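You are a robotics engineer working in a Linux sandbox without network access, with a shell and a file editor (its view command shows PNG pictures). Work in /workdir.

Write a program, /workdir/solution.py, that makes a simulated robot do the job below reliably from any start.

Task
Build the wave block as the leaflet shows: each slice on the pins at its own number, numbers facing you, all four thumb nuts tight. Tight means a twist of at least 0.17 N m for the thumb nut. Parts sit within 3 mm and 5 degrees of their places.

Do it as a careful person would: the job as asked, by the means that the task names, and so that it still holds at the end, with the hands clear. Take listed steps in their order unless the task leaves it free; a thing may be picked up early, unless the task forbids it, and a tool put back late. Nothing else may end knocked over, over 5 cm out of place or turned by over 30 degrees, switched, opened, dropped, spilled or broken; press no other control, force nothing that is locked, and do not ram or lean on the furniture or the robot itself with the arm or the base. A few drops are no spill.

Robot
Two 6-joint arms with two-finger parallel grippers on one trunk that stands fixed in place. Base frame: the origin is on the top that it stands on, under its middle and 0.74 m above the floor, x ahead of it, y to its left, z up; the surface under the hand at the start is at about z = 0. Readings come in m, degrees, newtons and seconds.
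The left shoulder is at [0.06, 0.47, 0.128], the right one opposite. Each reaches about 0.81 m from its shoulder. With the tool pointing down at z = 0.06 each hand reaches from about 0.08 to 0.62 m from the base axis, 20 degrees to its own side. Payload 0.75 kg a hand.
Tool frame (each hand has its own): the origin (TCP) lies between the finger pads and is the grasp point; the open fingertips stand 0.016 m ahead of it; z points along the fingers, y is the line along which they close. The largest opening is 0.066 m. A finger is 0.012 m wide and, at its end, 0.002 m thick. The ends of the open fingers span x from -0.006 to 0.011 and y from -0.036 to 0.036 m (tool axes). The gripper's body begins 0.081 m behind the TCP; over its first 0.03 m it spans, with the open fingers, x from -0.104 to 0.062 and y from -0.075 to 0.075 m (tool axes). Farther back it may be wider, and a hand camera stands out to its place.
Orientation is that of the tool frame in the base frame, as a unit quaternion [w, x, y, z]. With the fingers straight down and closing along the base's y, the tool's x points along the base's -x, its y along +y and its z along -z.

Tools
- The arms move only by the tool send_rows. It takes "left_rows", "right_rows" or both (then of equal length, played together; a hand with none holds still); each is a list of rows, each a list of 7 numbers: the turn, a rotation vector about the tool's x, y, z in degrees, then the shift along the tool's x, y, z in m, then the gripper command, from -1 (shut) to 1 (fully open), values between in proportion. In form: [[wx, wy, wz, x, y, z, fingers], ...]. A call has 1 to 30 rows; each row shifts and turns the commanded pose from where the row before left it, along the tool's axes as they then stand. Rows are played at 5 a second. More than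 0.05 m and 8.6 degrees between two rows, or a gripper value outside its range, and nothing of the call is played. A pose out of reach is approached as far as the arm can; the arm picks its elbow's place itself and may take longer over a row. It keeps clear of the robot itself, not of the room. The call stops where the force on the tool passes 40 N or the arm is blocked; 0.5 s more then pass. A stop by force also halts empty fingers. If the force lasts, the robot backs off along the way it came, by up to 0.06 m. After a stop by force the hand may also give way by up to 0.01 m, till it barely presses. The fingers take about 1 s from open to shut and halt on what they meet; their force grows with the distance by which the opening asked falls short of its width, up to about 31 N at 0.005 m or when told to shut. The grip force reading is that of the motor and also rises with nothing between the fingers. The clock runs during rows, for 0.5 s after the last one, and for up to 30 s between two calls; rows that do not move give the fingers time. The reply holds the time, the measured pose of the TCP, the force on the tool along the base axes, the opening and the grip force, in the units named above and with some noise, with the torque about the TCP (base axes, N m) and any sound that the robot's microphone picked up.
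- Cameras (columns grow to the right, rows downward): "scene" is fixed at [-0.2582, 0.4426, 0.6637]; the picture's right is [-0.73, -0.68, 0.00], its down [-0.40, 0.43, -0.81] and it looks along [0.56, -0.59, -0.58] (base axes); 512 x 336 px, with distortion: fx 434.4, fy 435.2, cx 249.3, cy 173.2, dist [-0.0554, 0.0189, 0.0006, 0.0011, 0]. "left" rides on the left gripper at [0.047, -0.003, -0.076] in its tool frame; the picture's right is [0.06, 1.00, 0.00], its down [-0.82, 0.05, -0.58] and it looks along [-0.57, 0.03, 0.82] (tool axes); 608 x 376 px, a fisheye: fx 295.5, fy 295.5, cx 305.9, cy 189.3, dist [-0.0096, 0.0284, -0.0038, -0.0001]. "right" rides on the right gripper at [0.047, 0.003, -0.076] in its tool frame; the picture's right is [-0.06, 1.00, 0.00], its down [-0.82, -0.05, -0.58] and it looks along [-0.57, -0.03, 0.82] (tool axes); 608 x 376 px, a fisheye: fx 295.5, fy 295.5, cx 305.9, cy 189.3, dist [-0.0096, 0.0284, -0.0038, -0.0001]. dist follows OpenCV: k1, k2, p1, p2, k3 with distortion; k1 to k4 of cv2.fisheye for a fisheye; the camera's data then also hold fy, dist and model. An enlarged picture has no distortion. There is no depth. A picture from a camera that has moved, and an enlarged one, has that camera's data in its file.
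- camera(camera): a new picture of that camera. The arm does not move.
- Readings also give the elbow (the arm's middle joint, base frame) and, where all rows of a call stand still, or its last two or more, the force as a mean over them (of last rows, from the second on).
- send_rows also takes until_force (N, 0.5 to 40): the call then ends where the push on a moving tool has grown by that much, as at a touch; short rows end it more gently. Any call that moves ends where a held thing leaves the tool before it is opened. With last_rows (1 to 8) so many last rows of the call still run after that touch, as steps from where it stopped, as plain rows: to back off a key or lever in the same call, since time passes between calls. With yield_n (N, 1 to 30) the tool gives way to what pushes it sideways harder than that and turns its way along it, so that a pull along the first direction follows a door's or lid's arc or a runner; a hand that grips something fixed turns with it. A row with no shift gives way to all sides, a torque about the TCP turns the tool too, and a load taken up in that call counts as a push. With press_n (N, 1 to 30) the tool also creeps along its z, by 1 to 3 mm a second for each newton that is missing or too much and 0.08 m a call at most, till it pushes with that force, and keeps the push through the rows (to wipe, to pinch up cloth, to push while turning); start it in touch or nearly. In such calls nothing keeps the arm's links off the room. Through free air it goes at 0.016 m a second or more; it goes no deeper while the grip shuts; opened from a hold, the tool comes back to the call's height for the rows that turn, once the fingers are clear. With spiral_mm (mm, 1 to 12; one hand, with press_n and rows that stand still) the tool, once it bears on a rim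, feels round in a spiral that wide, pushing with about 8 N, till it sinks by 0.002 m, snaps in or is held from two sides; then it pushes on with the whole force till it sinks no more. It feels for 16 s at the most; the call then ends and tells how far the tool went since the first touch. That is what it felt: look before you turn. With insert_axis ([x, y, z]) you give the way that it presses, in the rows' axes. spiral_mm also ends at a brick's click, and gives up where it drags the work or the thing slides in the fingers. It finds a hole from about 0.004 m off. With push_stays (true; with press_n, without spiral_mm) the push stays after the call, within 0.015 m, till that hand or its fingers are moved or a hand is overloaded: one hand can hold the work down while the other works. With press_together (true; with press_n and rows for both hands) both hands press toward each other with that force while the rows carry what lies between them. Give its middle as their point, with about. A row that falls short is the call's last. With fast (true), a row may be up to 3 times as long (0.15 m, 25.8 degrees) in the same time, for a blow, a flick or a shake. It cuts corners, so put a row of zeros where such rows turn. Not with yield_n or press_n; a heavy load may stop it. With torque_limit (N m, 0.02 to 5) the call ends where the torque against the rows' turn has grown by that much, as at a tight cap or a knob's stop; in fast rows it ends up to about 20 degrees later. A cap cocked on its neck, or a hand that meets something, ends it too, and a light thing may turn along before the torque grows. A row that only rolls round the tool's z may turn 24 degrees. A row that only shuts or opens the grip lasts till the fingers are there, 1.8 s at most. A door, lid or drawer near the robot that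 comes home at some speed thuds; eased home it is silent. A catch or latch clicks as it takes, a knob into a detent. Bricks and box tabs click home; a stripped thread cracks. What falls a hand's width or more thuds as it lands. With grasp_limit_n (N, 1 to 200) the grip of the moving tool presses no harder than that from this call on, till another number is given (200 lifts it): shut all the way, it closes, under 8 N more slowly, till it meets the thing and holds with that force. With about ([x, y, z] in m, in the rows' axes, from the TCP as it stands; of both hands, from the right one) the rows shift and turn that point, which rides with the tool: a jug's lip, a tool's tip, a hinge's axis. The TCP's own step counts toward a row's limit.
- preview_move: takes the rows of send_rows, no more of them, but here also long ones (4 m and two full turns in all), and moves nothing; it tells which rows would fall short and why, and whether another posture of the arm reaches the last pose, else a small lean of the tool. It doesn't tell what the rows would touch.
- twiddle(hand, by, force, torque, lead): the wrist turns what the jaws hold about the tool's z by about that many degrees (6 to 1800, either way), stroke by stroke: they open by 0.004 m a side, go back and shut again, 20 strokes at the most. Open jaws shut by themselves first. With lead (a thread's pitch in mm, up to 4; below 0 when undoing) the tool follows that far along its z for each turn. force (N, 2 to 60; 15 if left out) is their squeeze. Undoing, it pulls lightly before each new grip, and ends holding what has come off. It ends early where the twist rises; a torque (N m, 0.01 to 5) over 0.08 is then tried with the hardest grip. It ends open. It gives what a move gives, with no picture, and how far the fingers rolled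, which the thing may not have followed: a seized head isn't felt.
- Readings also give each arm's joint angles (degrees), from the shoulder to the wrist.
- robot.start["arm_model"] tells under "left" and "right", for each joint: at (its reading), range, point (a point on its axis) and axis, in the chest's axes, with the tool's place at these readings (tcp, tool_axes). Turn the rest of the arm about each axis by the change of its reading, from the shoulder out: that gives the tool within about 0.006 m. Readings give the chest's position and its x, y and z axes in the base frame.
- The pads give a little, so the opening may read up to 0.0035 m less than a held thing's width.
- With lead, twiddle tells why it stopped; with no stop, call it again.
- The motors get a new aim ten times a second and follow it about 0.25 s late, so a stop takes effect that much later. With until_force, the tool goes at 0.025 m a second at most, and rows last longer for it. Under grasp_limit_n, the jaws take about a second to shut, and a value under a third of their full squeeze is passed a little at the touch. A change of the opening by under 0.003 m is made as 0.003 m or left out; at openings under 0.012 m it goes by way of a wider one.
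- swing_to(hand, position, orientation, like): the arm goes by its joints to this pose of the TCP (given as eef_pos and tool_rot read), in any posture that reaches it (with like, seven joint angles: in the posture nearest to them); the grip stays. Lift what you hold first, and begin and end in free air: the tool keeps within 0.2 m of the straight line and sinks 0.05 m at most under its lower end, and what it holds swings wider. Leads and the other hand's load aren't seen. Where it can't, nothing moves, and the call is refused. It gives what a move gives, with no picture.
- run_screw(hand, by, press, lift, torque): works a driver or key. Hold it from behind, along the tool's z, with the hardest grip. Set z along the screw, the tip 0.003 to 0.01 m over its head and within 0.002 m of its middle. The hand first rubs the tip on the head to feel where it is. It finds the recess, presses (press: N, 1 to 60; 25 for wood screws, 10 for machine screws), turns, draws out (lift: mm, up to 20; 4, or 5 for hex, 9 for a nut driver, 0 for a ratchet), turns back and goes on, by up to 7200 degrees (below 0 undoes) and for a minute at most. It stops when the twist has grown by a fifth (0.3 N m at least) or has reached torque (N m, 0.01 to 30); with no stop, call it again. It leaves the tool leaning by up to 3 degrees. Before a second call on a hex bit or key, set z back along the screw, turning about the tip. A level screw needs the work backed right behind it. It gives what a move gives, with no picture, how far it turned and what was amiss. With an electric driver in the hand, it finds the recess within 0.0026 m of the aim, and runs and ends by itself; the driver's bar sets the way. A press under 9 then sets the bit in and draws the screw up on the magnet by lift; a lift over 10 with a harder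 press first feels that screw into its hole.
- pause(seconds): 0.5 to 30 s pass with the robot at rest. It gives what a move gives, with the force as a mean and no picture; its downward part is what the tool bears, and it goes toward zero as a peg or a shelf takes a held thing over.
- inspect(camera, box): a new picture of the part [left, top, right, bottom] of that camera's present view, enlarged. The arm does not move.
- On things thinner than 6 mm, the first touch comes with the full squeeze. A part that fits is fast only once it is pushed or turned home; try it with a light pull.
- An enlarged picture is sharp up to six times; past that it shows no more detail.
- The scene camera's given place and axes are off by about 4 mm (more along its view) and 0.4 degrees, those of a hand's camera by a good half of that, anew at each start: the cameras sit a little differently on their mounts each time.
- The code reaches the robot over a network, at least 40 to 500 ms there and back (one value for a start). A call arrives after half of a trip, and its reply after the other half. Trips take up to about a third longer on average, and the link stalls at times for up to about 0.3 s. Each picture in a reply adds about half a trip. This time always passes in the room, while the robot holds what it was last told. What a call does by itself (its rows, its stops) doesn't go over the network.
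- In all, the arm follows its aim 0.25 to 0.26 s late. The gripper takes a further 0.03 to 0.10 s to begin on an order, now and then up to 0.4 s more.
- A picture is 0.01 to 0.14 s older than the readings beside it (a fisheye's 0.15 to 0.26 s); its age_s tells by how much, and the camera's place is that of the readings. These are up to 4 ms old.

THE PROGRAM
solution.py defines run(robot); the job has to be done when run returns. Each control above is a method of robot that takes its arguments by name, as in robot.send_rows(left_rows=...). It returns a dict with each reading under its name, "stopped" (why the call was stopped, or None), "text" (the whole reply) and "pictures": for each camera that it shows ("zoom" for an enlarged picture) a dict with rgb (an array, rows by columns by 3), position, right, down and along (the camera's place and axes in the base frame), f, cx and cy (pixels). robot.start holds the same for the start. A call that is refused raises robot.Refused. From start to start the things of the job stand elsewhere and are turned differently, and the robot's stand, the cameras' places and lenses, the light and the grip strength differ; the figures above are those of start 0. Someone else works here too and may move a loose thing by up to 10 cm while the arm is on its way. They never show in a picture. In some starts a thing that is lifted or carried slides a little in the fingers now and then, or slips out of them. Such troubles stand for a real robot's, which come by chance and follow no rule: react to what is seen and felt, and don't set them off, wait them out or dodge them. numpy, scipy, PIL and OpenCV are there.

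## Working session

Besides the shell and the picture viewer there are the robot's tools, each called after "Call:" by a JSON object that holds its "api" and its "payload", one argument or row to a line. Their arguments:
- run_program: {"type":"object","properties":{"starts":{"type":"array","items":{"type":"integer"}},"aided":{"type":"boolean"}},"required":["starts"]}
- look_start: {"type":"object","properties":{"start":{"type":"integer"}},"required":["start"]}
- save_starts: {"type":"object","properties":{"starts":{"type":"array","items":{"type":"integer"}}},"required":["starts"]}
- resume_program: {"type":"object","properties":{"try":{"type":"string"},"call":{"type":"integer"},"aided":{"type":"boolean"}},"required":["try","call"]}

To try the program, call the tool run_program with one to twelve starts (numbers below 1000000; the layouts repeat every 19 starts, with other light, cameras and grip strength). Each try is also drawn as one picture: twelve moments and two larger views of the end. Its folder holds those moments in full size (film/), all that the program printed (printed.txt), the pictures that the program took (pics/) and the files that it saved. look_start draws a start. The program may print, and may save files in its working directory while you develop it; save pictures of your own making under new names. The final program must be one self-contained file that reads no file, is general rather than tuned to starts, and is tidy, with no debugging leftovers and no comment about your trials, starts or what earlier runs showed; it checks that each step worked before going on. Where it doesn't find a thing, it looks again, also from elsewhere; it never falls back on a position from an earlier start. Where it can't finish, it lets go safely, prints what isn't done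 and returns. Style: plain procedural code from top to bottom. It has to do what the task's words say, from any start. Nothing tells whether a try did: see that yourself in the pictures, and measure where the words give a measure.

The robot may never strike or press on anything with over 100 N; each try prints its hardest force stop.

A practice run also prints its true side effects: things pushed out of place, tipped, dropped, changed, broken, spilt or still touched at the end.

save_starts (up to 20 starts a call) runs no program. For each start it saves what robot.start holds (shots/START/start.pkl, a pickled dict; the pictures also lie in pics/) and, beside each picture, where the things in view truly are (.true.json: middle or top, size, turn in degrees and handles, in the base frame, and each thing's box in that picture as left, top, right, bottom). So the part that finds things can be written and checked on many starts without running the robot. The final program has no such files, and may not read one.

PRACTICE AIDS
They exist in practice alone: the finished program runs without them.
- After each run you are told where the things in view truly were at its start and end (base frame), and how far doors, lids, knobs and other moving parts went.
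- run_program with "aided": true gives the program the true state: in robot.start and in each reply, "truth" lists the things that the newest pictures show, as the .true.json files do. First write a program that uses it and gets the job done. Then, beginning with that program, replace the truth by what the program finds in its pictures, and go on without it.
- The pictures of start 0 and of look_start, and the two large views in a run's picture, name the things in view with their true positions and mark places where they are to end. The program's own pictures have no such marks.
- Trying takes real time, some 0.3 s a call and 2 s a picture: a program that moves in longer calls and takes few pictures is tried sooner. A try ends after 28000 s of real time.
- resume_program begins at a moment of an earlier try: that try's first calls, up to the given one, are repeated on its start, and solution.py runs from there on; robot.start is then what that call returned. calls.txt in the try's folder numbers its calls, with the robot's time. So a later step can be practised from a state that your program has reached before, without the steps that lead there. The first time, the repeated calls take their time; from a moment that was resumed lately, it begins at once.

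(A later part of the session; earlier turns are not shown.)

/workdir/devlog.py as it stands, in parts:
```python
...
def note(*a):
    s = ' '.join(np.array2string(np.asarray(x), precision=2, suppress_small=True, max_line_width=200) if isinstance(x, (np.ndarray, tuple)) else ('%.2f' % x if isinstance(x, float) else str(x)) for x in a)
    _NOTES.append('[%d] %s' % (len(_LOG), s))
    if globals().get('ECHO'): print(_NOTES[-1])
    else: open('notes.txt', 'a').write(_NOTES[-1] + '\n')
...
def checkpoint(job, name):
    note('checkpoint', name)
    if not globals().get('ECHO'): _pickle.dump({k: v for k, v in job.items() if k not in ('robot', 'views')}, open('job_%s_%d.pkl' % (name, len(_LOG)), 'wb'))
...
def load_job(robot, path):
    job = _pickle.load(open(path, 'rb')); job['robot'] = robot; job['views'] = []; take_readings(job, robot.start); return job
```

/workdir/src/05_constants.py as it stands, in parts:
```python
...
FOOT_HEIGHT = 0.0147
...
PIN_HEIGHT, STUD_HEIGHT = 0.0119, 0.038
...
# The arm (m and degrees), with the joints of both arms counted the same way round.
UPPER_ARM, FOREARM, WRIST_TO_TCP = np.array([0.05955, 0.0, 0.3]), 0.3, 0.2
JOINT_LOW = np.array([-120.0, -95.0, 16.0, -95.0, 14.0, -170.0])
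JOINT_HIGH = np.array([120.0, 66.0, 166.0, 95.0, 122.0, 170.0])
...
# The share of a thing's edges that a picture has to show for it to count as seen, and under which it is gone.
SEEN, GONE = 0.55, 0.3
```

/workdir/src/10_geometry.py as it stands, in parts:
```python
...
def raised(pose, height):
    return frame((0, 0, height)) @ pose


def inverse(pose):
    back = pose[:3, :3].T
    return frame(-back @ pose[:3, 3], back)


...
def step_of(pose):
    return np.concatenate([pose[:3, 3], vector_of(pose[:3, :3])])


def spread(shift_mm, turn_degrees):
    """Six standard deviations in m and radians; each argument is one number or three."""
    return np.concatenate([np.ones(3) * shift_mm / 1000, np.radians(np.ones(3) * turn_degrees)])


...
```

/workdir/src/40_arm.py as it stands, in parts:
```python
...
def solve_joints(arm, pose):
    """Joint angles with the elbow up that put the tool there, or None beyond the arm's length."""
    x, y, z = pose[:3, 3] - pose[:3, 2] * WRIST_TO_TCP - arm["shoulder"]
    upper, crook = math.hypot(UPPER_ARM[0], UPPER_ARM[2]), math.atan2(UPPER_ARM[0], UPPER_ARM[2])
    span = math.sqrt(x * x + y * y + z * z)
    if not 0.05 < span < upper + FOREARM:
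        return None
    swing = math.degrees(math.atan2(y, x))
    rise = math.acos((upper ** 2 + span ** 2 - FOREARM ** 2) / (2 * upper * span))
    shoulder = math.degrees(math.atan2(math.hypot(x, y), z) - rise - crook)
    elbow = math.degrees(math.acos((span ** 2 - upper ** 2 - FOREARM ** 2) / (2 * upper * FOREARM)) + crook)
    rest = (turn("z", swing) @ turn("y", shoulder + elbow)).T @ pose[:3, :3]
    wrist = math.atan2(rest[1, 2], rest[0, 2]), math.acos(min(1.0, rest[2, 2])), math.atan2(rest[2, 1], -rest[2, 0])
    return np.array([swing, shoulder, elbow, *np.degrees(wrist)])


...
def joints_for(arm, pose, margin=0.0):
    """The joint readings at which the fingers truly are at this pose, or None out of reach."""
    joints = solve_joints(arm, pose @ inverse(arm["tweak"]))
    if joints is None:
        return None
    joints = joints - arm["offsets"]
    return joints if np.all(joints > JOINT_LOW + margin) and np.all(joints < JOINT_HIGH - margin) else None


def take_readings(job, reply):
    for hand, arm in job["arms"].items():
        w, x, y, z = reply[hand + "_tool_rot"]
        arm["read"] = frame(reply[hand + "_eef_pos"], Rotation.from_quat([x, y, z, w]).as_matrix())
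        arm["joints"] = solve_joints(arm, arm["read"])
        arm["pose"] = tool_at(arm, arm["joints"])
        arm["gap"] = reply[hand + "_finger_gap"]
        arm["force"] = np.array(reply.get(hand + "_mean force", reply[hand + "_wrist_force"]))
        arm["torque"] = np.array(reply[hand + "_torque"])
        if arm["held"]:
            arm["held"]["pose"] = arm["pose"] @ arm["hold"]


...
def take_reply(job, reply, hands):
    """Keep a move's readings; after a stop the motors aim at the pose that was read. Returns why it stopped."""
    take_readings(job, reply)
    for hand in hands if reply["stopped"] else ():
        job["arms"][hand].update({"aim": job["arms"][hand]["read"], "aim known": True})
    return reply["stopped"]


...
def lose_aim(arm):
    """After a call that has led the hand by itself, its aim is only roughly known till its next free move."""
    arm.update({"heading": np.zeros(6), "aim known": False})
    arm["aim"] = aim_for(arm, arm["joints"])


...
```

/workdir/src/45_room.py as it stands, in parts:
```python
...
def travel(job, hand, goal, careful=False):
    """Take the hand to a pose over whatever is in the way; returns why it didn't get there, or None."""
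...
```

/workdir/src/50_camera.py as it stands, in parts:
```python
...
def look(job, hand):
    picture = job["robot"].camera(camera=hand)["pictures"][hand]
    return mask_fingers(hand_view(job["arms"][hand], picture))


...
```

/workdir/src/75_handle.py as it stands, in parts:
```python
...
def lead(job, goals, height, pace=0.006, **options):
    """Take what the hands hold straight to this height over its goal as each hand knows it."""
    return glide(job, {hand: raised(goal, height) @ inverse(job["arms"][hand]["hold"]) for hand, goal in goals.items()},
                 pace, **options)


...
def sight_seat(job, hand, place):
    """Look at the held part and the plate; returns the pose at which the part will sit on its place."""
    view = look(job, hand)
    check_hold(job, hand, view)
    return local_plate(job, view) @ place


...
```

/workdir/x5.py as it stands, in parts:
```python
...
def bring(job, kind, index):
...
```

```bash
cd /workdir; cat src/75_handle.py src/80_bars.py src/85_recover.py src/89_job.py x5.py devlog.py build.py dev.py
```

```text
# ---------------------------------------------------------------- taking and setting down

def levelled(pose):
    return upright(*pose[:2, 3], 0, yaw_of(pose))


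def loose_parts(job, kind=None):
    return [part for part in resting(job) if part["kind"] in KIT and part["place"] is None and kind in (None, part["kind"])]


def lookout(job, arm, tool):
    """A clear pose behind a grasp from which the camera sees what the fingers will meet, or None."""
    skin, bodies = hand_skin(job, FULL_GAP), bodies_of(resting(job))
    for back in (0.03, 0.0):
        for height in np.arange(0.04 - back, 0.2, 0.01):
            path = way_up(arm, tool @ frame((0, 0, -back)), tool[2, 3] - back * tool[2, 2] + height)
            if path and clearances(job, [tool_at(arm, path[-1])], skin, bodies)[0][0] > TRAVEL_ROOM + 0.001:
                return tool_at(arm, path[-1])
    return None


def refit(job, view, part):
    """Fit a loose part anew; returns how well the view bears it out, or None if it shows too little of it."""
    blockers = bodies_of(job["parts"] + job["fixtures"], part)
    guess = levelled(part["pose"])
    whole = len(visible_edges(dict(view, clear=np.ones_like(view["clear"])), part["shape"], guess, ())[0])
    fit = fit_pose([view], part["shape"], guess, spread((4, 4, 1), (0.2, 0.2, 3)), blockers, (9, 6, 4, 2.5, 1.5, 1.5))
    note('  refit', name_of(part), (fit['pose'][:3,3]-guess[:3,3])*1000, yaw_of(inverse(guess)@fit['pose']), fit['support'], fit['count'], whole)
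    if fit["count"] < max(25, (0.2 if part["kind"] == "bar" else 0.35) * whole):
        return None
    if fit["support"] > SEEN:
        part["pose"] = fit["pose"]
    return fit["support"]


def observe(job, hand, focus):
    """Look at a part and the loose ones around it; returns whether it is where it was thought to be."""
    view = look(job, hand)
    clear_clutter(job, [view])
    for part in loose_parts(job):
        if part is not focus and apart(part["pose"], focus["pose"])[0] < 0.12:
            refit(job, view, part)
    support = refit(job, view, focus)
    focus["doubtful"] = support is None or support <= SEEN
    return not focus["doubtful"]


def reach_for(job, part, hand, grasp, slack):
    """Bring the open fingers round a part, looking at it on the way; returns whether they are there."""
    arm, gap = job["arms"][hand], opening_for(grasp, slack)
    arm["grip"] = grip_for(gap + 0.02)
    above = lookout(job, arm, part["pose"] @ grasp["pose"])
    if above is None or travel(job, hand, above) or not observe(job, hand, part):
        return False
    arm["grip"], goal = grip_for(gap), part["pose"] @ grasp["pose"]
    if travel(job, hand, goal, careful=True):
        return False
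    support = refit(job, look(job, hand), part)
    part["doubtful"] = support is not None and support < GONE
    if part["doubtful"] or apart(goal, part["pose"] @ grasp["pose"])[0] > 0.008:
        return False
    settle(job, {hand: part["pose"] @ grasp["pose"]}, 0.0012, 0.7, 3)
    slip = step_of(inverse(arm["pose"]) @ part["pose"] @ grasp["pose"])
    arm["hold"], arm["grasp"] = pose_of(slip * [1, 0, 1, 0, 1, 0]) @ inverse(grasp["pose"]), grasp
    return True


def is_holding(arm):
    return arm["grasp"]["width"] - 0.006 < arm["gap"] < arm["grasp"]["width"] + 0.002


def pick(job, part, grasps, slack):
    """Take the part with each hand that has a grasp; returns whether all of them hold it."""
    if len(grasps) == 1:
        make_way_for(job, *grasps)
    if not all(reach_for(job, part, hand, grasp, slack) for hand, grasp in grasps.items()):
        return False
    set_gap(job, grasps, 0.0)
    arms = [job["arms"][hand] for hand in grasps]
    note('gripped', name_of(part), [round(arm['gap']*1000,1) for arm in arms], arms[0]['grasp']['width']*1000)
    if not all(is_holding(arm) for arm in arms):
        let_go(job, grasps, slack)
        part["doubtful"] = True
        return False
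    for arm in arms:
        arm["held"] = part
    return True


def let_go(job, hands, slack):
    for hand in hands:
        job["arms"][hand]["held"] = None
        gap = opening_for(job["arms"][hand]["grasp"], slack)
    set_gap(job, hands, gap)


def held_pose(arm):
    return arm["pose"] @ arm["hold"]


def check_hold(job, hand, view):
    """Fit the held part in a view of its hand; returns whether it was seen."""
    arm = job["arms"][hand]
    part, guess = arm["held"], view["tool"] @ arm["hold"]
    closing = np.abs(arm["hold"][1, :3])
    sigma = spread(3.0, 0.7 + 2.3 * closing)
    fit = fit_pose([view], part["shape"], guess, sigma, bodies_of(resting(job)), (10, 8, 6, 4, 2.5, 1.5, 1.5))
    note('  hold', step_of(inverse(guess)@fit['pose'])/spread(1,1), fit['support'], fit['count'])
    if fit["support"] < 0.5:
        return False
    arm["hold"] = inverse(view["tool"]) @ fit["pose"]
    part["pose"] = held_pose(arm)
    return True


def lead(job, goals, height, pace=0.006, **options):
    """Take what the hands hold straight to this height over its goal as each hand knows it."""
    return glide(job, {hand: raised(goal, height) @ inverse(job["arms"][hand]["hold"]) for hand, goal in goals.items()},
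                 pace, **options)


def height_over(arm, goal):
    """How high the held part is over its goal, at the place where this hand grips it."""
    return arm["pose"][2, 3] - (goal @ inverse(arm["hold"]))[2, 3]


def put_down(job, hand, spot):
    """Set what the hand holds on the table; returns whether it got there."""
    arm = job["arms"][hand]
    part = arm["held"]
    if travel(job, hand, raised(spot, 0.014) @ inverse(arm["hold"])):
        return False
    check_hold(job, hand, look(job, hand))
    if lead(job, {hand: spot}, 0.007, still=1) or lead(job, {hand: spot}, -0.002, 0.004, free=False):
        return False
    note('put', name_of(part), (part['pose'][:3,3]-spot[:3,3])*1000, arm['force'])
    let_go(job, [hand], PICK_SLACK)
    part["pose"] = levelled(part["pose"])
    return True


def slide(job, hand, spot):
    """Slide what the hand holds over the table to a spot; returns whether it got there."""
    part = job["arms"][hand]["held"]
    stop = lead(job, {hand: spot}, 0.0, 0.005, free=False)
    let_go(job, [hand], TIGHT_SLACK)
    part["pose"] = levelled(part["pose"])
    return not stop


# ---------------------------------------------------------------- seating

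def work_shape(job):
    """The plate with the slices, spacers and bars that sit on it, as one shape."""
    shape = dict(job["shapes"]["plate"])
    for part in job["parts"]:
        if part["place"] is not None and part["kind"] != "nut":
            own, place = part["shape"], part["place"]
            shape["points"] = np.vstack([shape["points"], carry(place, own["points"][::2])])
            shape["tangents"] = np.vstack([shape["tangents"], own["tangents"][::2] @ place[:3, :3].T])
            shape["solids"] = shape["solids"] + [solid_of(carry(place, solid["corners"])) for solid in own["solids"]]
    return shape


def local_plate(job, view):
    """The plate's pose as this view shows it, which takes out the arm's errors at this place."""
    blockers = bodies_of([part for part in job["parts"] if part["place"] is None or part["kind"] == "nut"])
    fit = fit_pose([view], work_shape(job), job["plate"], spread((3, 3, 1.5), 0.3), blockers, (8, 6, 4, 2.5, 1.5, 1.5))
    note('  plate', step_of(inverse(job['plate'])@fit['pose'])/spread(1,1), fit['support'], fit['count'])
    return fit["pose"] if fit["support"] > 0.4 else job["plate"]


def sight_seat(job, hand, place):
    """Look at the held part and the plate; returns the pose at which the part will sit on its place."""
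    view = look(job, hand)
    check_hold(job, hand, view)
    return local_plate(job, view) @ place


def feel_down(job, hand, force, width):
    """Press down and feel round in a spiral this wide (m) till what the hand holds sinks onto its pins."""
    arm = job["arms"][hand]
    reply = job["robot"].send_rows(**{hand + "_rows": [[0.0] * 6 + [arm["grip"]]] * 3}, press_n=force,
                                   spiral_mm=1000 * width, insert_axis=[float(value) for value in -arm["aim"][2, :3]])
    note('  spiral', reply['t'], reply['text'][reply['text'].find('tool went'):][:75].replace('\n',' '))
    if not take_reply(job, reply, [hand]):
        lose_aim(arm)


def lower_onto(job, hand, place, entry):
    """Lower the held part onto its pins or studs, which it meets at the height entry; returns whether it is down."""
    arm = job["arms"][hand]
    goal = sight_seat(job, hand, place)
    for height in (0.007, 0.003):
        if lead(job, {hand: goal}, entry + height, still=1):
            return False
        note('  off', step_of(inverse(goal) @ held_pose(arm))/spread(1,1))
    if lead(job, {hand: goal}, entry - 0.005, 0.003, free=False):
        return False
    note('  enter', step_of(inverse(goal) @ held_pose(arm))/spread(1,1), arm['force'])
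    if height_over(arm, goal) > entry - 0.0025:
        feel_down(job, hand, 8, 0.004)
    if height_over(arm, goal) < entry - 0.0025 and is_holding(arm):
        lead(job, {hand: frame((0, 0, -height_over(arm, goal))) @ held_pose(arm)}, -0.003, 0.005, free=False)
    note('  down', step_of(inverse(goal) @ held_pose(arm))/spread(1,1), arm['force'])
    return height_over(arm, goal) < 0.005 and is_holding(arm)


def is_seated(job, view, part, place):
    """Whether the view shows the part all the way down on its place."""
    goal = local_plate(job, view) @ place
    part["pose"] = goal
    fit = fit_pose([view], part["shape"], goal, spread(2, 2), bodies_of(job["parts"] + job["fixtures"], part))
    note('  seated', step_of(inverse(goal) @ fit['pose'])/spread(1,1), fit['support'], fit['count'])
    shift, angle = apart(goal, fit["pose"])
    return fit["support"] > 0.4 and shift < 0.0025 and angle < 4


def seat(job, hand, place):
    """Put the held slice or spacer on its place in the plate's frame; returns whether it sits there."""
    arm = job["arms"][hand]
    part = arm["held"]
    entry = PIN_HEIGHT if part["number"] else STUD_HEIGHT
    aside = frame((0.003 if part["number"] else 0.0, 0, entry + 0.012))
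    if travel(job, hand, job["plate"] @ aside @ place @ inverse(arm["hold"]), careful=True):
        return False
    for _ in range(4):
        if lower_onto(job, hand, place, entry):
            break
        if not is_holding(arm) or lead(job, {hand: job["plate"] @ place}, entry + 0.012, still=1):
            return False
    else:
        return False
    let_go(job, [hand], SEAT_SLACK)
    part["pose"] = job["plate"] @ place
    rise(job, hand, 0.06)
    part["doubtful"] = not is_seated(job, look(job, hand), part, place)
    part["pose"], part["place"] = job["plate"] @ place, place
    return True


def seat_bar(job, place):
    """Put the bar that both hands hold on its studs; returns whether it sits there."""
    arms, entry = job["arms"], STUD_HEIGHT - FOOT_HEIGHT
    part = arms["left"]["held"]
    start = blend(held_pose(arms["left"]), held_pose(arms["right"]), 0.5)
    way = bar_way(job, part, start, beside_seat(job, job["plate"] @ place), bodies_of(resting(job)))
    paths = {hand: [joints_for(arm, pose @ inverse(start) @ arm["pose"], -3.0) for pose in way or ()]
             for hand, arm in arms.items()}
    if not way or any(joints is None for path in paths.values() for joints in path) or play(job, paths, still=1):
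        return False
    checkpoint(job, 'bar')
    for _ in range(4):
        goals = {hand: sight_seat(job, hand, place) for hand in HANDS}
        for height in (0.008, 0.003):
            if lead(job, goals, entry + height, still=1):
                return False
            note('  off', *[(arms[h]['pose']-goals[h]@inverse(arms[h]['hold']))[:3,3]*1000 for h in HANDS], *[arms[h]['force'] for h in HANDS])
        if lead(job, goals, entry - 0.006, 0.003, free=False):
            return False
        note('  enter', *[(arms[h]['pose']-goals[h]@inverse(arms[h]['hold']))[:3,3]*1000 for h in HANDS], *[arms[h]['force'] for h in HANDS])
        for hand in HANDS:
            if height_over(arms[hand], goals[hand]) > entry - 0.0025:
                feel_down(job, hand, 6, 0.003)
        if all(height_over(arms[hand], goals[hand]) < entry - 0.0025 for hand in HANDS):
            lead(job, goals, -0.003, 0.005, free=False)
        note('  down', *[(arms[h]['pose']-goals[h]@inverse(arms[h]['hold']))[:3,3]*1000 for h in HANDS], *[arms[h]['force'] for h in HANDS])
        if not all(is_holding(arm) for arm in arms.values()):
            return False
        if all(height_over(arms[hand], goals[hand]) < 0.005 for hand in HANDS):
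            break
        if lead(job, goals, entry + 0.012, still=1):
            return False
    else:
        return False
    let_go(job, HANDS, SEAT_SLACK)
    for hand in HANDS:
        rise(job, hand, 0.06)
    part["doubtful"] = not all([is_seated(job, look(job, hand), part, place) for hand in HANDS])
    part["pose"], part["place"] = job["plate"] @ place, place
    return True


# ---------------------------------------------------------------- looking again

def look_around(job, point):
    """Views of a place on the table from several sides, by the nearer hand."""
    arm = min(job["arms"].values(), key=lambda arm: np.linalg.norm(arm["shoulder"][:2] - point[:2]))
    ahead = math.degrees(math.atan2(*(point[:2] - arm["shoulder"][:2])[::-1]))
    arm["grip"], views = 1.0, []
    make_way_for(job, arm["hand"])
    for yaw, leans in ((-80, (5, 15, -10)), (0, (25, 15)), (0, (-15, -25, 0)), (80, (5, 15, -10))):
        for lean in leans:
            goal = viewpoint((*point[:2], 0), ahead + yaw, lean, 0.29)
            if joints_for(arm, goal) is not None and not travel(job, arm["hand"], goal):
                views.append(look(job, arm["hand"]))
                break
    return views


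def search_again(job, point):
    """Look at the table around a point: check the parts that were there, and find the ones that are missing."""
    views = look_around(job, point)
    for part in loose_parts(job):
        if np.linalg.norm(part["pose"][:2, 3] - point[:2]) < 0.15:
            others = [other for other in job["parts"] if other is not part and not other["doubtful"]]
            blockers = bodies_of(others + job["fixtures"])
            pose, support, fits = fit_in_views(views, part["shape"], levelled(part["pose"]), blockers,
                                               spread((3, 3, 0.8), (0.2, 0.2, 3)))
            note('  again', name_of(part), support, len(fits), (pose[:3,3]-part['pose'][:3,3])*1000)
            if support > 0.6:
                part["pose"], part["doubtful"] = pose, False
            elif part["doubtful"] or len(fits) > 1 and support < GONE:
                job["parts"] = [other for other in job["parts"] if other is not part]
    found = search(job, views, (point[0] - 0.3, point[0] + 0.3, point[1] - 0.3, point[1] + 0.3), job["parts"])
    note('search_again', point[:2], len(views), [(name_of(p), p['pose'][:2,3].round(3).tolist(), round(p['support'],2)) for p in found])
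    job["parts"] += found
    clear_clutter(job, views)
    checkpoint(job, 'again')


# ---------------------------------------------------------------- the job

def new_job(robot):
    arms = {hand: new_arm(robot.start, hand) for hand in HANDS}
    palm = [box(*limits) for limits in HAND_BOXES]
    job = {"robot": robot, "arms": arms, "shapes": kit_shapes(), "room": room_bodies(arms),
           "finger skin": skin_of(finger_solids(0.0)[2:], 0.007), "palm skin": skin_of(palm, 0.018),
           "plate": None, "parts": [], "fixtures": [], "views": [], "clutter": np.zeros((2, 2), np.float32)}
    take_readings(job, robot.start)
    for hand, arm in arms.items():
        arm["aim"] = aim_for(arm, arm["joints"])
        mount_camera(arm, robot.start["pictures"][hand])
    return job


def survey(job):
    """Look over the table with both hands, learn the arms' errors from the plate and find the parts."""
    for hand in ("right", "left"):
        make_way_for(job, hand)
        for x, y, yaw, lean in SURVEY[hand]:
            if not travel(job, hand, viewpoint((x, y, 0), yaw, lean, 0.31)):
                job["views"].append(look(job, hand))
                sight_plate(job, job["views"][-1])
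    for view in job["views"]:
        place_view(job["arms"][view["hand"]], view)
    for hand in HANDS:
        learn_table_tone(job, hand)
    leaflet = find_leaflet(job, job["views"])
    job["fixtures"] = [new_part(job, "plate", job["plate"])] + ([leaflet] if leaflet else [])
    job["parts"] = search(job, job["views"], WORK_AREA, [])
    map_clutter(job, job["views"])
    note('found', {k: KIT[k]-lacking(job['parts'],k) for k in KIT})
    checkpoint(job, 'survey')
def choose_part(job, kind, index):
    parts = loose_parts(job, kind)
    if kind == "slice":
        return next((part for part in parts if part["number"] == index + 1), None)
    seats = [(job["plate"] @ seat_of(kind, later))[:2, 3] for later in range(index, KIT[kind])][:len(parts)]
    if not parts: return None
    costs = [[np.sum((part["pose"][:2, 3] - seat) ** 2) for part in parts] for seat in seats]
    return parts[linear_sum_assignment(costs)[1][0]]

def bring(job, kind, index):
    for k in range(8):
        part=choose_part(job,kind,index)
        if part is None: note('MISSING',kind,index); return None
        goals=goals_of(job,part,seat_of(kind,index)); plan=plan_move(job,part,goals,PICK_SLACK) or plan_move(job,part,goals,TIGHT_SLACK) or (plan_slide(job,part,TIGHT_SLACK) if kind=='bar' else None)
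        if plan is None: note('NO PLAN'); return None
        if pick(job,part,plan['grasps'],plan['slack']):
            hand=list(plan['grasps'])[0]; place=inverse(job['plate'])@plan['goal']
            if plan['way']=='table': ok=put_down(job,hand,plan['goal'])
            elif plan['way']=='slide': ok=slide(job,hand,plan['goal'])
            elif kind=='nut': return plan
            elif kind=='bar': ok=seat_bar(job,place)
            else: ok=seat(job,hand,place)
            if ok and plan['way']=='seat': checkpoint(job,'%s%d'%(kind,index)); return plan
            if ok: continue
            note('FAILED while holding',[(a['gap'],a['pose'][:3,3]) for a in job['arms'].values()])
            set_gap(job,plan['grasps'],0)
            if any(is_holding(job['arms'][h]) for h in plan['grasps']): 
                for h in plan['grasps']: look(job,h)
                return None
            for h in plan['grasps']: look(job,h); job['arms'][h]['held']=None
            part['doubtful']=True; job['robot'].camera(camera='scene')
        if part['doubtful']: search_again(job,part['pose'][:3,3])
def nut_test(job,index):
    plan=bring(job,'nut',index)
    if not plan: return
    hand=list(plan['grasps'])[0]; arm=job['arms'][hand]; part=arm['held']
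    place=inverse(job['plate'])@plan['goal']; entry=STUD_HEIGHT-2*FOOT_HEIGHT
    travel(job, hand, raised(plan['goal'],entry+0.012) @ inverse(arm["hold"]), careful=True)
    goal=sight_seat(job,hand,place)
    for height in (0.007, 0.003):
        lead(job, {hand: goal}, entry + height, still=1)
        note('  off', step_of(inverse(goal) @ part['pose'])/spread(1,1))
    look(job,hand)
    checkpoint(job,'nut')
    lead(job, {hand: goal}, entry - 0.004, 0.003, free=False)
    note('  enter', step_of(inverse(goal) @ part['pose'])/spread(1,1), arm['force'])
    look(job,hand)
    checkpoint(job,'nutdown')
    for k in range(4):
        r=job['robot'].twiddle(hand=hand,by=1800,lead=1.0,torque=0.25); take_readings(job,r); note(r['t'],r['stopped'],r['text'][r['text'].find('right_elbow'):])
        note('  tw', step_of(inverse(goal) @ part['pose'])/spread(1,1), arm['force']); look(job,hand)
def run(robot):
    job = new_job(robot)
    full = True
    survey(job)
    for index in range(12) if full else ():
        if not bring(job,'slice',index): return
    for kind in ('spacer','bar'):
        for index in range(2):
            if not bring(job,kind,index): return
    nut_test(job,0)

# ======== development wrapper (not part of the final program)
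import pickle as _pickle, time as _time, traceback as _tb
_LOG = []; _NOTES = []
def note(*a):
    s = ' '.join(np.array2string(np.asarray(x), precision=2, suppress_small=True, max_line_width=200) if isinstance(x, (np.ndarray, tuple)) else ('%.2f' % x if isinstance(x, float) else str(x)) for x in a)
    _NOTES.append('[%d] %s' % (len(_LOG), s))
    if globals().get('ECHO'): print(_NOTES[-1])
    else: open('notes.txt', 'a').write(_NOTES[-1] + '\n')
def _strip(r):
    e = dict(r); e['pictures'] = {c: {a: b for a, b in p.items() if a != 'rgb'} for c, p in r['pictures'].items()}; e['text'] = r.get('text', '')[-600:]
    return e
class _Spy:
    def __init__(s, robot): s._r = robot; s.start = robot.start; s.Refused = robot.Refused
    def __getattr__(s, name):
        def f(**k):
            try: r = getattr(s._r, name)(**k)
            except s.Refused as e:
                _LOG.append({'call': name, 'args': k, 'refused': str(e)}); note('REFUSED', name, str(e)[:200]); raise
            _LOG.append({'call': name, 'args': k, 'reply': _strip(r), 'real': _time.time(), 'cpu': _time.process_time()})
            if r.get('stopped'): note('stopped:', str(r['stopped'])[:150])
            return r
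        return f
def checkpoint(job, name):
    note('checkpoint', name)
    if not globals().get('ECHO'): _pickle.dump({k: v for k, v in job.items() if k not in ('robot', 'views')}, open('job_%s_%d.pkl' % (name, len(_LOG)), 'wb'))
_run = run
def run(robot):
    t0 = _time.time()
    try: _run(_Spy(robot))
    except Exception: print(_tb.format_exc()[-900:]); note(_tb.format_exc())
    finally:
        _pickle.dump({'log': _LOG, 'start': _strip(robot.start)}, open('log.pkl', 'wb'))
        print('calls', len(_LOG), 'real', int(_time.time() - t0), 'cpu', int(_time.process_time()))
def load_job(robot, path):
    job = _pickle.load(open(path, 'rb')); job['robot'] = robot; job['views'] = []; take_readings(job, robot.start); return job
import sys, glob, re
def source(extra=None):
    s = ''.join(open(f).read() + '\n' for f in sorted(glob.glob('/workdir/src/*.py')))
    return s + (open('/workdir/' + extra).read() if extra else '')
if __name__ == '__main__':
    if sys.argv[1:] == ['final']:
        s = ''.join(l for l in source().splitlines(True) if not re.match(r'\s*(note|checkpoint)\(', l))
        s = re.sub(r'\n{4,}', '\n\n\n', s).rstrip() + '\n'
    else: s = source(sys.argv[1] if sys.argv[1:] else None) + open('/workdir/devlog.py').read()
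    compile(s, 'solution.py', 'exec'); open('/workdir/solution.py', 'w').write(s); print(len(s.splitlines()), 'lines')
# exec this: loads src + replay robot
import sys, glob, pickle, json, time, build
from mont import mont
for _f in sorted(glob.glob('/workdir/src/*.py')): exec(compile(open(_f).read(), _f, 'exec'))
if 'run' not in globals(): run = None
ECHO = True
exec(open('/workdir/devlog.py').read())
np.set_printoptions(precision=2, suppress=True, linewidth=200)
class End(BaseException): pass
class Replay:
    class Refused(Exception): pass
    def __init__(s, d, upto=None):
        L = pickle.load(open(d + '/log.pkl', 'rb')); s.log = L['log'][:upto]; s.start = L['start']; s.i = 0; s.d = d
        files = sorted(glob.glob(d + '/pics/*.png'), key=lambda f: int(f.split('/')[-1].split('_')[0]))
        for c, p in s.start['pictures'].items():
            g = [f for f in files if f.endswith('_%s.png' % c)]
            if g: p['rgb'] = cv2.imread(g[0])[..., ::-1]
        files = [f for f in files if '/000_' not in f]; n = sum(len(e['reply']['pictures']) for e in L['log'] if 'reply' in e); files = files[len(files) - n:]; k = 0
        for e in L['log']:
            if 'reply' in e and e['reply']['pictures']: e['file'] = files[k]; k += 1
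    def get(s, i):
        e = s.log[i]; r = dict(e['reply']); r['pictures'] = {c: dict(p, rgb=cv2.imread(e['file'])[..., ::-1]) for c, p in r['pictures'].items()}; return r
    def __getattr__(s, name):
        def f(**k):
            if s.i >= len(s.log): raise End('end of log')
            e = s.log[s.i]
            if e['call'] != name: raise End('diverged at %d: %s vs logged %s' % (s.i, name, e['call']))
            s.i += 1; _LOG.append(0)
            if 'refused' in e: raise s.Refused(e['refused'])
            return s.get(s.i - 1)
        return f
def bgr(v): return np.ascontiguousarray(v['image'].clip(0, 255).astype(np.uint8)[..., ::-1])
def draw(v, items, scale=1, blockers=(), mask=False):
    im = bgr(v)
    if mask: im[v['clear'] == 0, 2] = np.minimum(im[v['clear'] == 0, 2].astype(int) + 50, 255)
    im = cv2.resize(im, None, fx=scale, fy=scale, interpolation=cv2.INTER_CUBIC)
    for shape, pose in items:
        for u in visible_edges(v, shape, pose, blockers)[1]: cv2.circle(im, tuple(int(round(a * 16)) for a in (u + 0.5) * scale - 0.5), 12, (0, 255, 0), -1, cv2.LINE_AA, 4)
    return im
def truth_of(s):
    """true slice poses by number, spacers, bars for layout s"""
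    out={}
    for f in glob.glob(f'/workdir/shots/{s%19}/pics/*.true.json'):
        for t in json.load(open(f))['things']: out[(t['name'],*t['centre'])]=t
    return list(out.values())
def true_slices(s):
    T=[t for t in json.load(open(glob.glob(f'/workdir/shots/{s%19}/pics/*scene*.true.json')[0]))['things'] if t['name']=='contour slice']
    return {i+1:upright(*t['centre'][:2],0,t['yaw']) for i,t in enumerate(T)} if len(T)==12 else None

def state_at(d, pkl, upto):
    """job from a checkpoint with the readings of call `upto` (1-based) and that call's view"""
    R=Replay(d); job=pickle.load(open(pkl,'rb')); job['robot']=R; job['views']=[]
    for i in range(upto-1,-1,-1):
        if 't' in R.log[i].get('reply',{}) and 'left_eef_pos' in R.log[i]['reply']: take_readings(job,R.log[i]['reply']); break
    e=R.log[upto-1]; h=e['args'].get('camera')
    return job,(mask_fingers(hand_view(job['arms'][h],list(R.get(upto-1)['pictures'].values())[0])) if h else None)
```

View /workdir/start0/pics/000_scene.png

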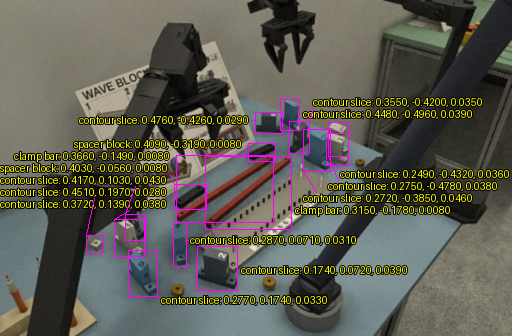

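```bash
cd /workdir; python3 - <<'E'
import re
s=open('src/40_arm.py').read()
s=s.replace('''    """Joint angles with the elbow up that put the tool there, or None beyond the arm's length."""
''','''    """Joint angles with the elbow up that put the tool there, or as near as the arm's length lets it."""
''')
s=s.replace('''    span = math.sqrt(x * x + y * y + z * z)
    if not 0.05 < span < upper + FOREARM:
        return None
''','''    span = min(max(math.sqrt(x * x + y * y + z * z), 0.02), upper + FOREARM - 1e-6)
''')
s=s.replace('''    joints = solve_joints(arm, pose @ inverse(arm["tweak"]))
    if joints is None:
        return None
    joints = joints - arm["offsets"]
    return joints if np.all(joints > JOINT_LOW + margin) and np.all(joints < JOINT_HIGH - margin) else None
''','''    true = solve_joints(arm, pose @ inverse(arm["tweak"]))
    joints = true - arm["offsets"]
    within = np.all(joints > JOINT_LOW + margin) and np.all(joints < JOINT_HIGH - margin)
    return joints if within and true[2] > STRAIGHT_ELBOW else None
''')
s=s.replace('''    """Keep a move's readings; after a stop the motors aim at the pose that was read. Returns why it stopped."""
    take_readings(job, reply)
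    for hand in hands if reply["stopped"] else ():
        job["arms"][hand].update({"aim": job["arms"][hand]["read"], "aim known": True})
''','''    """Keep a move's readings; returns why it stopped, or None."""
    take_readings(job, reply)
    for hand in hands if reply["stopped"] else ():
        lose_aim(job["arms"][hand])
''')
s=s.replace('''After a call that has led the hand by itself, its aim''','''After a stop or a call that has led the hand by itself, its aim''')
open('src/40_arm.py','w').write(s)
s=open('src/05_constants.py').read()
s=s.replace('UPPER_ARM, FOREARM, WRIST_TO_TCP = np.array([0.05955, 0.0, 0.3]), 0.3, 0.2','UPPER_ARM, FOREARM, WRIST_TO_TCP, STRAIGHT_ELBOW = np.array([0.05955, 0.0, 0.3]), 0.3, 0.2, 12.0')
s=s.replace('SEEN, GONE = 0.55, 0.3','SEEN, GONE = 0.42, 0.25')
open('src/05_constants.py','w').write(s)
s=open('src/75_handle.py').read()
s=s.replace('''    if not take_reply(job, reply, [hand]):
        lose_aim(arm)
''','''    take_readings(job, reply)
    lose_aim(arm)
''')
open('src/75_handle.py','w').write(s)
E
python3 - <<'E'
s=open('/workdir/x5.py').read()
s=s[:s.index('def nut_test')]
s+='''
def nut_test(job,index):
    plan=bring(job,'nut',index)
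    if not plan: return
    hand=list(plan['grasps'])[0]; arm=job['arms'][hand]; part=arm['held']
    place=inverse(job['plate'])@plan['goal']; entry=STUD_HEIGHT-2*FOOT_HEIGHT
    travel(job, hand, raised(plan['goal'],entry+0.012) @ inverse(arm["hold"]), careful=True)
    goal=sight_seat(job,hand,place)
    job['goal']=goal
    for height in (0.007, 0.003):
        lead(job, {hand: goal}, entry + height, still=1)
        note('  off', step_of(inverse(goal) @ part['pose'])/spread(1,1), arm['joints'])
    look(job,hand)
    checkpoint(job,'nut')
    lead(job, {hand: goal}, entry - 0.004, 0.003, free=False)
    note('  enter', step_of(inverse(goal) @ part['pose'])/spread(1,1), arm['force'])
    look(job,hand)
    checkpoint(job,'nutdown')
    for k,by in enumerate((60,180,720,1800,1800,1800)):
        r=job['robot'].twiddle(hand=hand,by=by,lead=1.0,torque=0.25); take_readings(job,r); note(r['t'],r['stopped'],{k:v for k,v in r.items() if not k.startswith(('left','right','text','pict','chest'))},r['text'][:400].replace('\\n',' | '), '...', r['text'][-400:].replace('\\n',' | '))
        note('  tw', step_of(inverse(goal) @ part['pose'])/spread(1,1), arm['force'], arm['joints'],arm['gap']); look(job,hand)
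def run(robot):
    job=load_job(robot,'/workdir/runs/010_start0/job_bar1_463.pkl')
    job['parts']=[p for p in job['parts'] if not (p['kind']=='nut' and p['pose'][0,3]<0.1)]
    nut_test(job,0)
'''
open('/workdir/x6.py','w').write(s)
E
python3 build.py x6.py
```

```text
1945 lines
```

Call:
{"api": "resume_program", "payload": {
  "try": "010_start0",
  "call": 463
}}

```text
start 0: the program ran to its end; ended at 960 s after 29 calls; force stops 0; side effects: wave bar is still touched; wave nut is still touched; picture: runs/011_start0/film.png
truly, at the start (base frame, m): contour slice middle [0.249, -0.432, 0.036], turned -83.0 degrees; contour slice middle [0.174, 0.072, 0.039], turned -68.0 degrees; contour slice middle [0.448, -0.496, 0.039], turned -101.0 degrees; contour slice middle [0.372, 0.139, 0.038], turned -89.0 degrees; contour slice middle [0.355, -0.42, 0.035], turned -177.0 degrees; contour slice middle [0.287, 0.071, 0.031], turned 53.0 degrees; contour slice middle [0.451, 0.197, 0.028], turned 111.0 degrees; contour slice middle [0.476, -0.426, 0.029], turned -53.0 degrees; contour slice middle [0.277, 0.174, 0.033], turned -96.0 degrees; contour slice middle [0.275, -0.478, 0.038], turned -93.0 degrees; contour slice middle [0.417, 0.103, 0.043], turned -89.0 degrees; contour slice middle [0.272, -0.385, 0.046], turned -93.0 degrees; spacer block middle [0.403, -0.056, 0.008], turned -176.0 degrees; clamp bar middle [0.315, -0.178, 0.008], turned -84.0 degrees; spacer block middle [0.409, -0.319, 0.008], turned -6.0 degrees; clamp bar middle [0.366, -0.149, 0.008], turned -89.0 degrees
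truly, at the end (base frame, m): contour slice middle [0.225, -0.04, 0.05], turned -90.0 degrees; contour slice middle [0.225, -0.059, 0.053], turned -90.0 degrees; contour slice middle [0.225, -0.079, 0.053], turned -90.0 degrees; contour slice middle [0.225, -0.097, 0.052], turned -90.0 degrees; contour slice middle [0.225, -0.116, 0.049], turned -90.0 degrees; contour slice middle [0.225, -0.135, 0.045], turned -90.0 degrees; contour slice middle [0.225, -0.154, 0.042], turned -90.0 degrees; contour slice middle [0.225, -0.173, 0.043], turned -90.0 degrees; contour slice middle [0.225, -0.192, 0.047], turned -90.0 degrees; contour slice middle [0.225, -0.211, 0.052], turned -90.0 degrees; contour slice middle [0.225, -0.23, 0.057], turned -90.0 degrees; contour slice middle [0.225, -0.249, 0.06], turned -90.0 degrees; spacer block middle [0.225, 0.005, 0.022], turned 89.0 degrees; clamp bar middle [0.194, -0.146, 0.037], turned -90.0 degrees; spacer block middle [0.224, -0.295, 0.022], turned 90.0 degrees; clamp bar middle [0.256, -0.144, 0.037], turned -90.0 degrees
calls 29 real 534 cpu 2
```

```bash
cd /workdir; cat runs/011_start0/notes.txt; ls runs/011_start0 runs/011_start0/pics | tail -30
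```

```text
[0] plan a nut [ 0.14 -0.34] last cost 1.64 [('right', 0, 24)]
[3]   refit a nut [-1.06 -0.34  0.02] -0.10 0.56 80 80
[4]    settle 0 [0.26 0.91 0.63] 0.52
[6]   refit a nut [-0.85  0.09 -0.73] 0.10 0.62 82 82
[6]    settle 0 [ 0.29 -1.22  1.96] 0.28
[7]    settle 1 [-0.98  0.26 -0.51] 0.43
[8] gripped a nut [21.3] 24.00
[9]    settle 0 [ 3.11 -1.51 -0.11] 0.39
[10]    settle 1 [1.14 1.3  1.  ] 0.19
[12]   hold [ 0.36  0.23 -0.59 -0.6   0.15  0.  ] 0.73 55
[12]   plate [-1.43 -0.37 -0.7  -0.1   0.37  0.25] 0.61 104
[13]   off [ 1.23 -0.46 16.53 -0.22 -0.13  0.07] [ 74.27  29.8   74.67   0.1   74.29 -15.83]
[14]   off [ 0.88 -0.16 11.53  0.14 -0.16  0.07] [ 74.22  29.86  75.56   0.36  73.07 -15.96]
[15] checkpoint nut
[16]   enter [ 0.09  0.05  5.73  0.   -0.08  0.15] [-0.7  1.2 10.3]
[17] checkpoint nutdown
[18] 761.90 None {'stopped': None, 't': 761.9, 'fingers rolled': 60.0, 'strokes': 1} t: 761.9 | left_eef_pos: [0.3176, 0.482, 0.2617] | left_tool_rot: [-0.018, -0.037, 0.999, 0.025] | left_wrist_force: [2.2, -0.4, 0.7] | left_mean force: [2.5, 0.07, 0.15] | left_torque: [-0.01, -0.05, -0.02] | left_finger_gap: 0.0198 | left_grasp_force: 0.0 | left_joint angles: [-0.5, -17.4, 0.0, 101.9, -2.8, 97.8, 3.4] | left_elbow: [0.0272, 0.4699, 0.4317] | right_eef_pos: [0.193, 0.0072, 0.0711] | right_tool_rot: [0 ... 66, 0.01] | right_wrist_force: [-0.9, -1.4, 1.7] | right_mean force: [-0.88, -2.33, 2.19] | right_torque: [-0.17, 0.02, 0.01] | right_finger_gap: 0.0346 | right_grasp_force: 0.1 | right_joint angles: [74.3, 30.5, 0.0, 76.0, 0.3, 72.3, 44.4] | right_elbow: [0.1149, -0.274, 0.356] | chest position: [-0.0001, 0.0, 0.1281] | chest axes: [[1.0, 0.0, 0.0], [0.0, 1.0, 0.0], [0.0, 0.0, 1.0]] | fingers rolled: 60.0 | strokes: 1
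[18]   tw [  1.44  -0.74   3.74  -0.32   0.2  -60.22] [-0.88 -2.33  2.19] [74.3  30.53 75.96  0.3  72.34 44.41] 0.03
[20] 801.20 None {'stopped': None, 't': 801.2, 'fingers rolled': 180.0, 'strokes': 5} t: 801.2 | left_eef_pos: [0.3167, 0.4819, 0.2632] | left_tool_rot: [-0.016, -0.037, 0.999, 0.025] | left_wrist_force: [1.4, -0.4, 1.1] | left_mean force: [1.02, 0.2, 0.28] | left_torque: [0.01, 0.02, 0.02] | left_finger_gap: 0.0198 | left_grasp_force: 0.0 | left_joint angles: [-0.5, -17.8, 0.0, 101.9, -2.8, 97.9, 3.5] | left_elbow: [0.025, 0.47, 0.4321] | right_eef_pos: [0.1914, 0.0063, 0.0782] | right_tool_rot: [-0.00 ... .001] | right_wrist_force: [-1.6, -4.6, -1.5] | right_mean force: [-0.37, -2.31, -1.43] | right_torque: [0.16, -0.01, 0.03] | right_finger_gap: 0.0546 | right_grasp_force: 0.1 | right_joint angles: [74.4, 30.8, 0.0, 74.2, 0.6, 75.1, 86.3] | right_elbow: [0.1149, -0.273, 0.3551] | chest position: [-0.0001, 0.0, 0.1281] | chest axes: [[1.0, 0.0, 0.0], [0.0, 1.0, 0.0], [0.0, 0.0, 1.0]] | fingers rolled: 180.0 | strokes: 5
[20]   tw [  -0.73   -1.79   10.89   -1.78    0.52 -102.18] [-0.37 -2.31 -1.43] [74.33 30.67 74.31  0.6  75.   86.35] 0.05
[22] stopped: the grip shut on nothing
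[22] 894.00 the grip shut on nothing {'stopped': 'the grip shut on nothing', 't': 894.0, 'fingers rolled': 315.0, 'strokes': 5} t: 894.0 | left_eef_pos: [0.3162, 0.4819, 0.2643] | left_tool_rot: [-0.014, -0.038, 0.999, 0.025] | left_wrist_force: [0.0, -0.1, -0.3] | left_mean force: [0.08, 0.03, 0.01] | left_torque: [-0.02, -0.05, 0.01] | left_finger_gap: 0.0198 | left_grasp_force: 0.0 | left_joint angles: [-0.5, -18.0, 0.0, 101.9, -2.8, 97.9, 3.5] | left_elbow: [0.0239, 0.47, 0.4319] | right_eef_pos: [0.1893, 0.0105, 0.0575] | right_tool_rot: [ ... 1.4, 4.3] | right_mean force: [-2.42, -1.06, 2.79] | right_torque: [0.27, -0.07, 0.03] | right_finger_gap: 0.023 | right_grasp_force: 13.5 | right_joint angles: [74.4, 32.3, 0.0, 75.6, 1.5, 71.7, 99.3] | right_elbow: [0.1168, -0.2668, 0.3499] | chest position: [-0.0001, 0.0, 0.1281] | chest axes: [[1.0, 0.0, 0.0], [0.0, 1.0, 0.0], [0.0, 0.0, 1.0]] | fingers rolled: 315.0 | strokes: 5 | stopped: the grip shut on nothing
[22]   tw [  -0.74    2.8    -9.86   -1.65    1.44 -115.55] [-2.42 -1.06  2.79] [74.37 32.34 75.58  1.47 71.7  99.45] 0.02
[24] stopped: the grip shut on nothing
[24] 955.10 the grip shut on nothing {'stopped': 'the grip shut on nothing', 't': 955.1, 'fingers rolled': 51.0, 'strokes': 2} t: 955.1 | left_eef_pos: [0.3161, 0.4819, 0.2644] | left_tool_rot: [-0.014, -0.038, 0.999, 0.025] | left_wrist_force: [1.0, -0.4, 0.1] | left_mean force: [0.02, -0.2, 0.04] | left_torque: [0.0, 0.01, 0.02] | left_finger_gap: 0.0198 | left_grasp_force: 0.1 | left_joint angles: [-0.5, -18.0, 0.0, 101.9, -2.8, 97.9, 3.5] | left_elbow: [0.0239, 0.47, 0.4319] | right_eef_pos: [0.1838, 0.0133, 0.0386] | right_tool_rot: [-0.0 ... 7, 3.3, 0.1] | right_mean force: [-2.75, 3.95, 1.19] | right_torque: [0.0, 0.04, -0.04] | right_finger_gap: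 0.0198 | right_grasp_force: 14.2 | right_joint angles: [74.8, 35.1, 0.0, 74.5, 2.2, 71.7, 103.4] | right_elbow: [0.118, -0.2558, 0.339] | chest position: [-0.0001, 0.0, 0.1281] | chest axes: [[1.0, 0.0, 0.0], [0.0, 1.0, 0.0], [0.0, 0.0, 1.0]] | fingers rolled: 51.0 | strokes: 2 | stopped: the grip shut on nothing
[24]   tw [  -4.82    7.48  -28.67   -3.87    1.69 -119.41] [-2.75  3.95  1.19] [ 74.8   35.02  74.7    2.16  71.58 103.53] 0.02
[26] stopped: the jaws are shut, and hold nothing
[26] 957.40 the jaws are shut, and hold nothing {'stopped': 'the jaws are shut, and hold nothing', 't': 957.4, 'fingers rolled': 0.0, 'strokes': 0} t: 957.4 | left_eef_pos: [0.3161, 0.4819, 0.2644] | left_tool_rot: [-0.014, -0.038, 0.999, 0.025] | left_wrist_force: [-0.5, 0.5, 1.0] | left_mean force: [0.08, -0.09, 0.04] | left_torque: [0.0, 0.03, -0.01] | left_finger_gap: 0.0198 | left_grasp_force: 0.0 | left_joint angles: [-0.5, -18.0, 0.0, 101.9, -2.8, 97.9, 3.5] | left_elbow: [0.0239, 0.47, 0.4319] | right_eef_pos: [0.1812, 0.0145, 0.0389] | right_tool_rot: [-0 ...  | right_mean force: [-3.19, 5.62, 3.01] | right_torque: [0.0, -0.02, -0.02] | right_finger_gap: 0.0173 | right_grasp_force: 15.1 | right_joint angles: [75.1, 35.1, 0.0, 74.6, 2.4, 71.6, 103.2] | right_elbow: [0.1169, -0.2559, 0.339] | chest position: [-0.0001, 0.0, 0.1281] | chest axes: [[1.0, 0.0, 0.0], [0.0, 1.0, 0.0], [0.0, 0.0, 1.0]] | fingers rolled: 0.0 | strokes: 0 | stopped: the jaws are shut, and hold nothing
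[26]   tw [  -6.48    9.92  -28.39   -3.8     1.99 -118.93] [-3.19  5.62  3.01] [ 75.03  35.02  74.63   2.41  71.53 103.21] 0.02
[28] stopped: the jaws are shut, and hold nothing
[28] 959.70 the jaws are shut, and hold nothing {'stopped': 'the jaws are shut, and hold nothing', 't': 959.7, 'fingers rolled': 0.0, 'strokes': 0} t: 959.7 | left_eef_pos: [0.3161, 0.4819, 0.2644] | left_tool_rot: [-0.014, -0.038, 0.999, 0.025] | left_wrist_force: [0.0, -0.1, -0.6] | left_mean force: [0.01, 0.12, 0.11] | left_torque: [-0.05, 0.04, -0.01] | left_finger_gap: 0.0198 | left_grasp_force: 0.0 | left_joint angles: [-0.5, -18.0, 0.0, 101.9, -2.8, 97.9, 3.5] | left_elbow: [0.0239, 0.47, 0.4319] | right_eef_pos: [0.181, 0.0146, 0.0389] | right_tool_rot: [- ... ] | right_mean force: [-2.13, 9.61, 3.64] | right_torque: [0.0, -0.04, -0.03] | right_finger_gap: 0.017 | right_grasp_force: 16.2 | right_joint angles: [75.1, 35.0, 0.0, 74.7, 2.4, 71.5, 103.6] | right_elbow: [0.117, -0.2571, 0.3399] | chest position: [-0.0001, 0.0, 0.1281] | chest axes: [[1.0, 0.0, 0.0], [0.0, 1.0, 0.0], [0.0, 0.0, 1.0]] | fingers rolled: 0.0 | strokes: 0 | stopped: the jaws are shut, and hold nothing
[28]   tw [  -6.61   10.1   -28.39   -3.8     1.99 -119.3 ] [-2.13  9.61  3.64] [ 75.05  35.03  74.62   2.41  71.52 103.59] 0.02
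notes.txt
pics
printed.txt
solution.py

runs/011_start0/pics:
511_right.json
511_right.png
515_right.json
515_right.png
518_right.json
518_right.png
524_right.json
524_right.png
527_right.json
527_right.png
529_right.json
529_right.png
531_right.json
531_right.png
534_right.json
534_right.png
537_right.json
537_right.png
540_right.json
540_right.png
542_right.json
542_right.png
544_right.json
544_right.png
```

```bash
cd /workdir; cat mont.py; python3 - <<'E'
import cv2,glob,numpy as np
from mont import mont
fs=sorted(glob.glob('/workdir/runs/011_start0/pics/*.png'))
ims=[cv2.imread(f) for f in fs[3:9]]
ims=[cv2.resize(i[60:376,120:500],None,fx=1.6,fy=1.6,interpolation=cv2.INTER_CUBIC) for i in ims]
cv2.imwrite('/workdir/v/a.png',np.vstack([np.hstack(ims[:3]),np.hstack(ims[3:6])]))
E
```

```text
import sys, cv2, numpy as np
def mont(files, out, cols=2, scale=1.0, label=True):
    ims=[]
    for f in files:
        im=cv2.imread(f) if isinstance(f,str) else f
        if scale!=1: im=cv2.resize(im,None,fx=scale,fy=scale,interpolation=cv2.INTER_CUBIC)
        im=im.copy()
        if label and isinstance(f,str): cv2.putText(im,f[-30:],(3,12),cv2.FONT_HERSHEY_SIMPLEX,0.4,(0,255,255),1)
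        ims.append(im)
    h=max(i.shape[0] for i in ims); w=max(i.shape[1] for i in ims)
    rows=(len(ims)+cols-1)//cols
    M=np.zeros((rows*h,cols*w,3),np.uint8)
    for k,i in enumerate(ims):
        M[(k//cols)*h:(k//cols)*h+i.shape[0],(k%cols)*w:(k%cols)*w+i.shape[1]]=i
    cv2.imwrite(out,M)
if __name__=='__main__':
    mont(sys.argv[4:],sys.argv[1],int(sys.argv[2]),float(sys.argv[3]))
```

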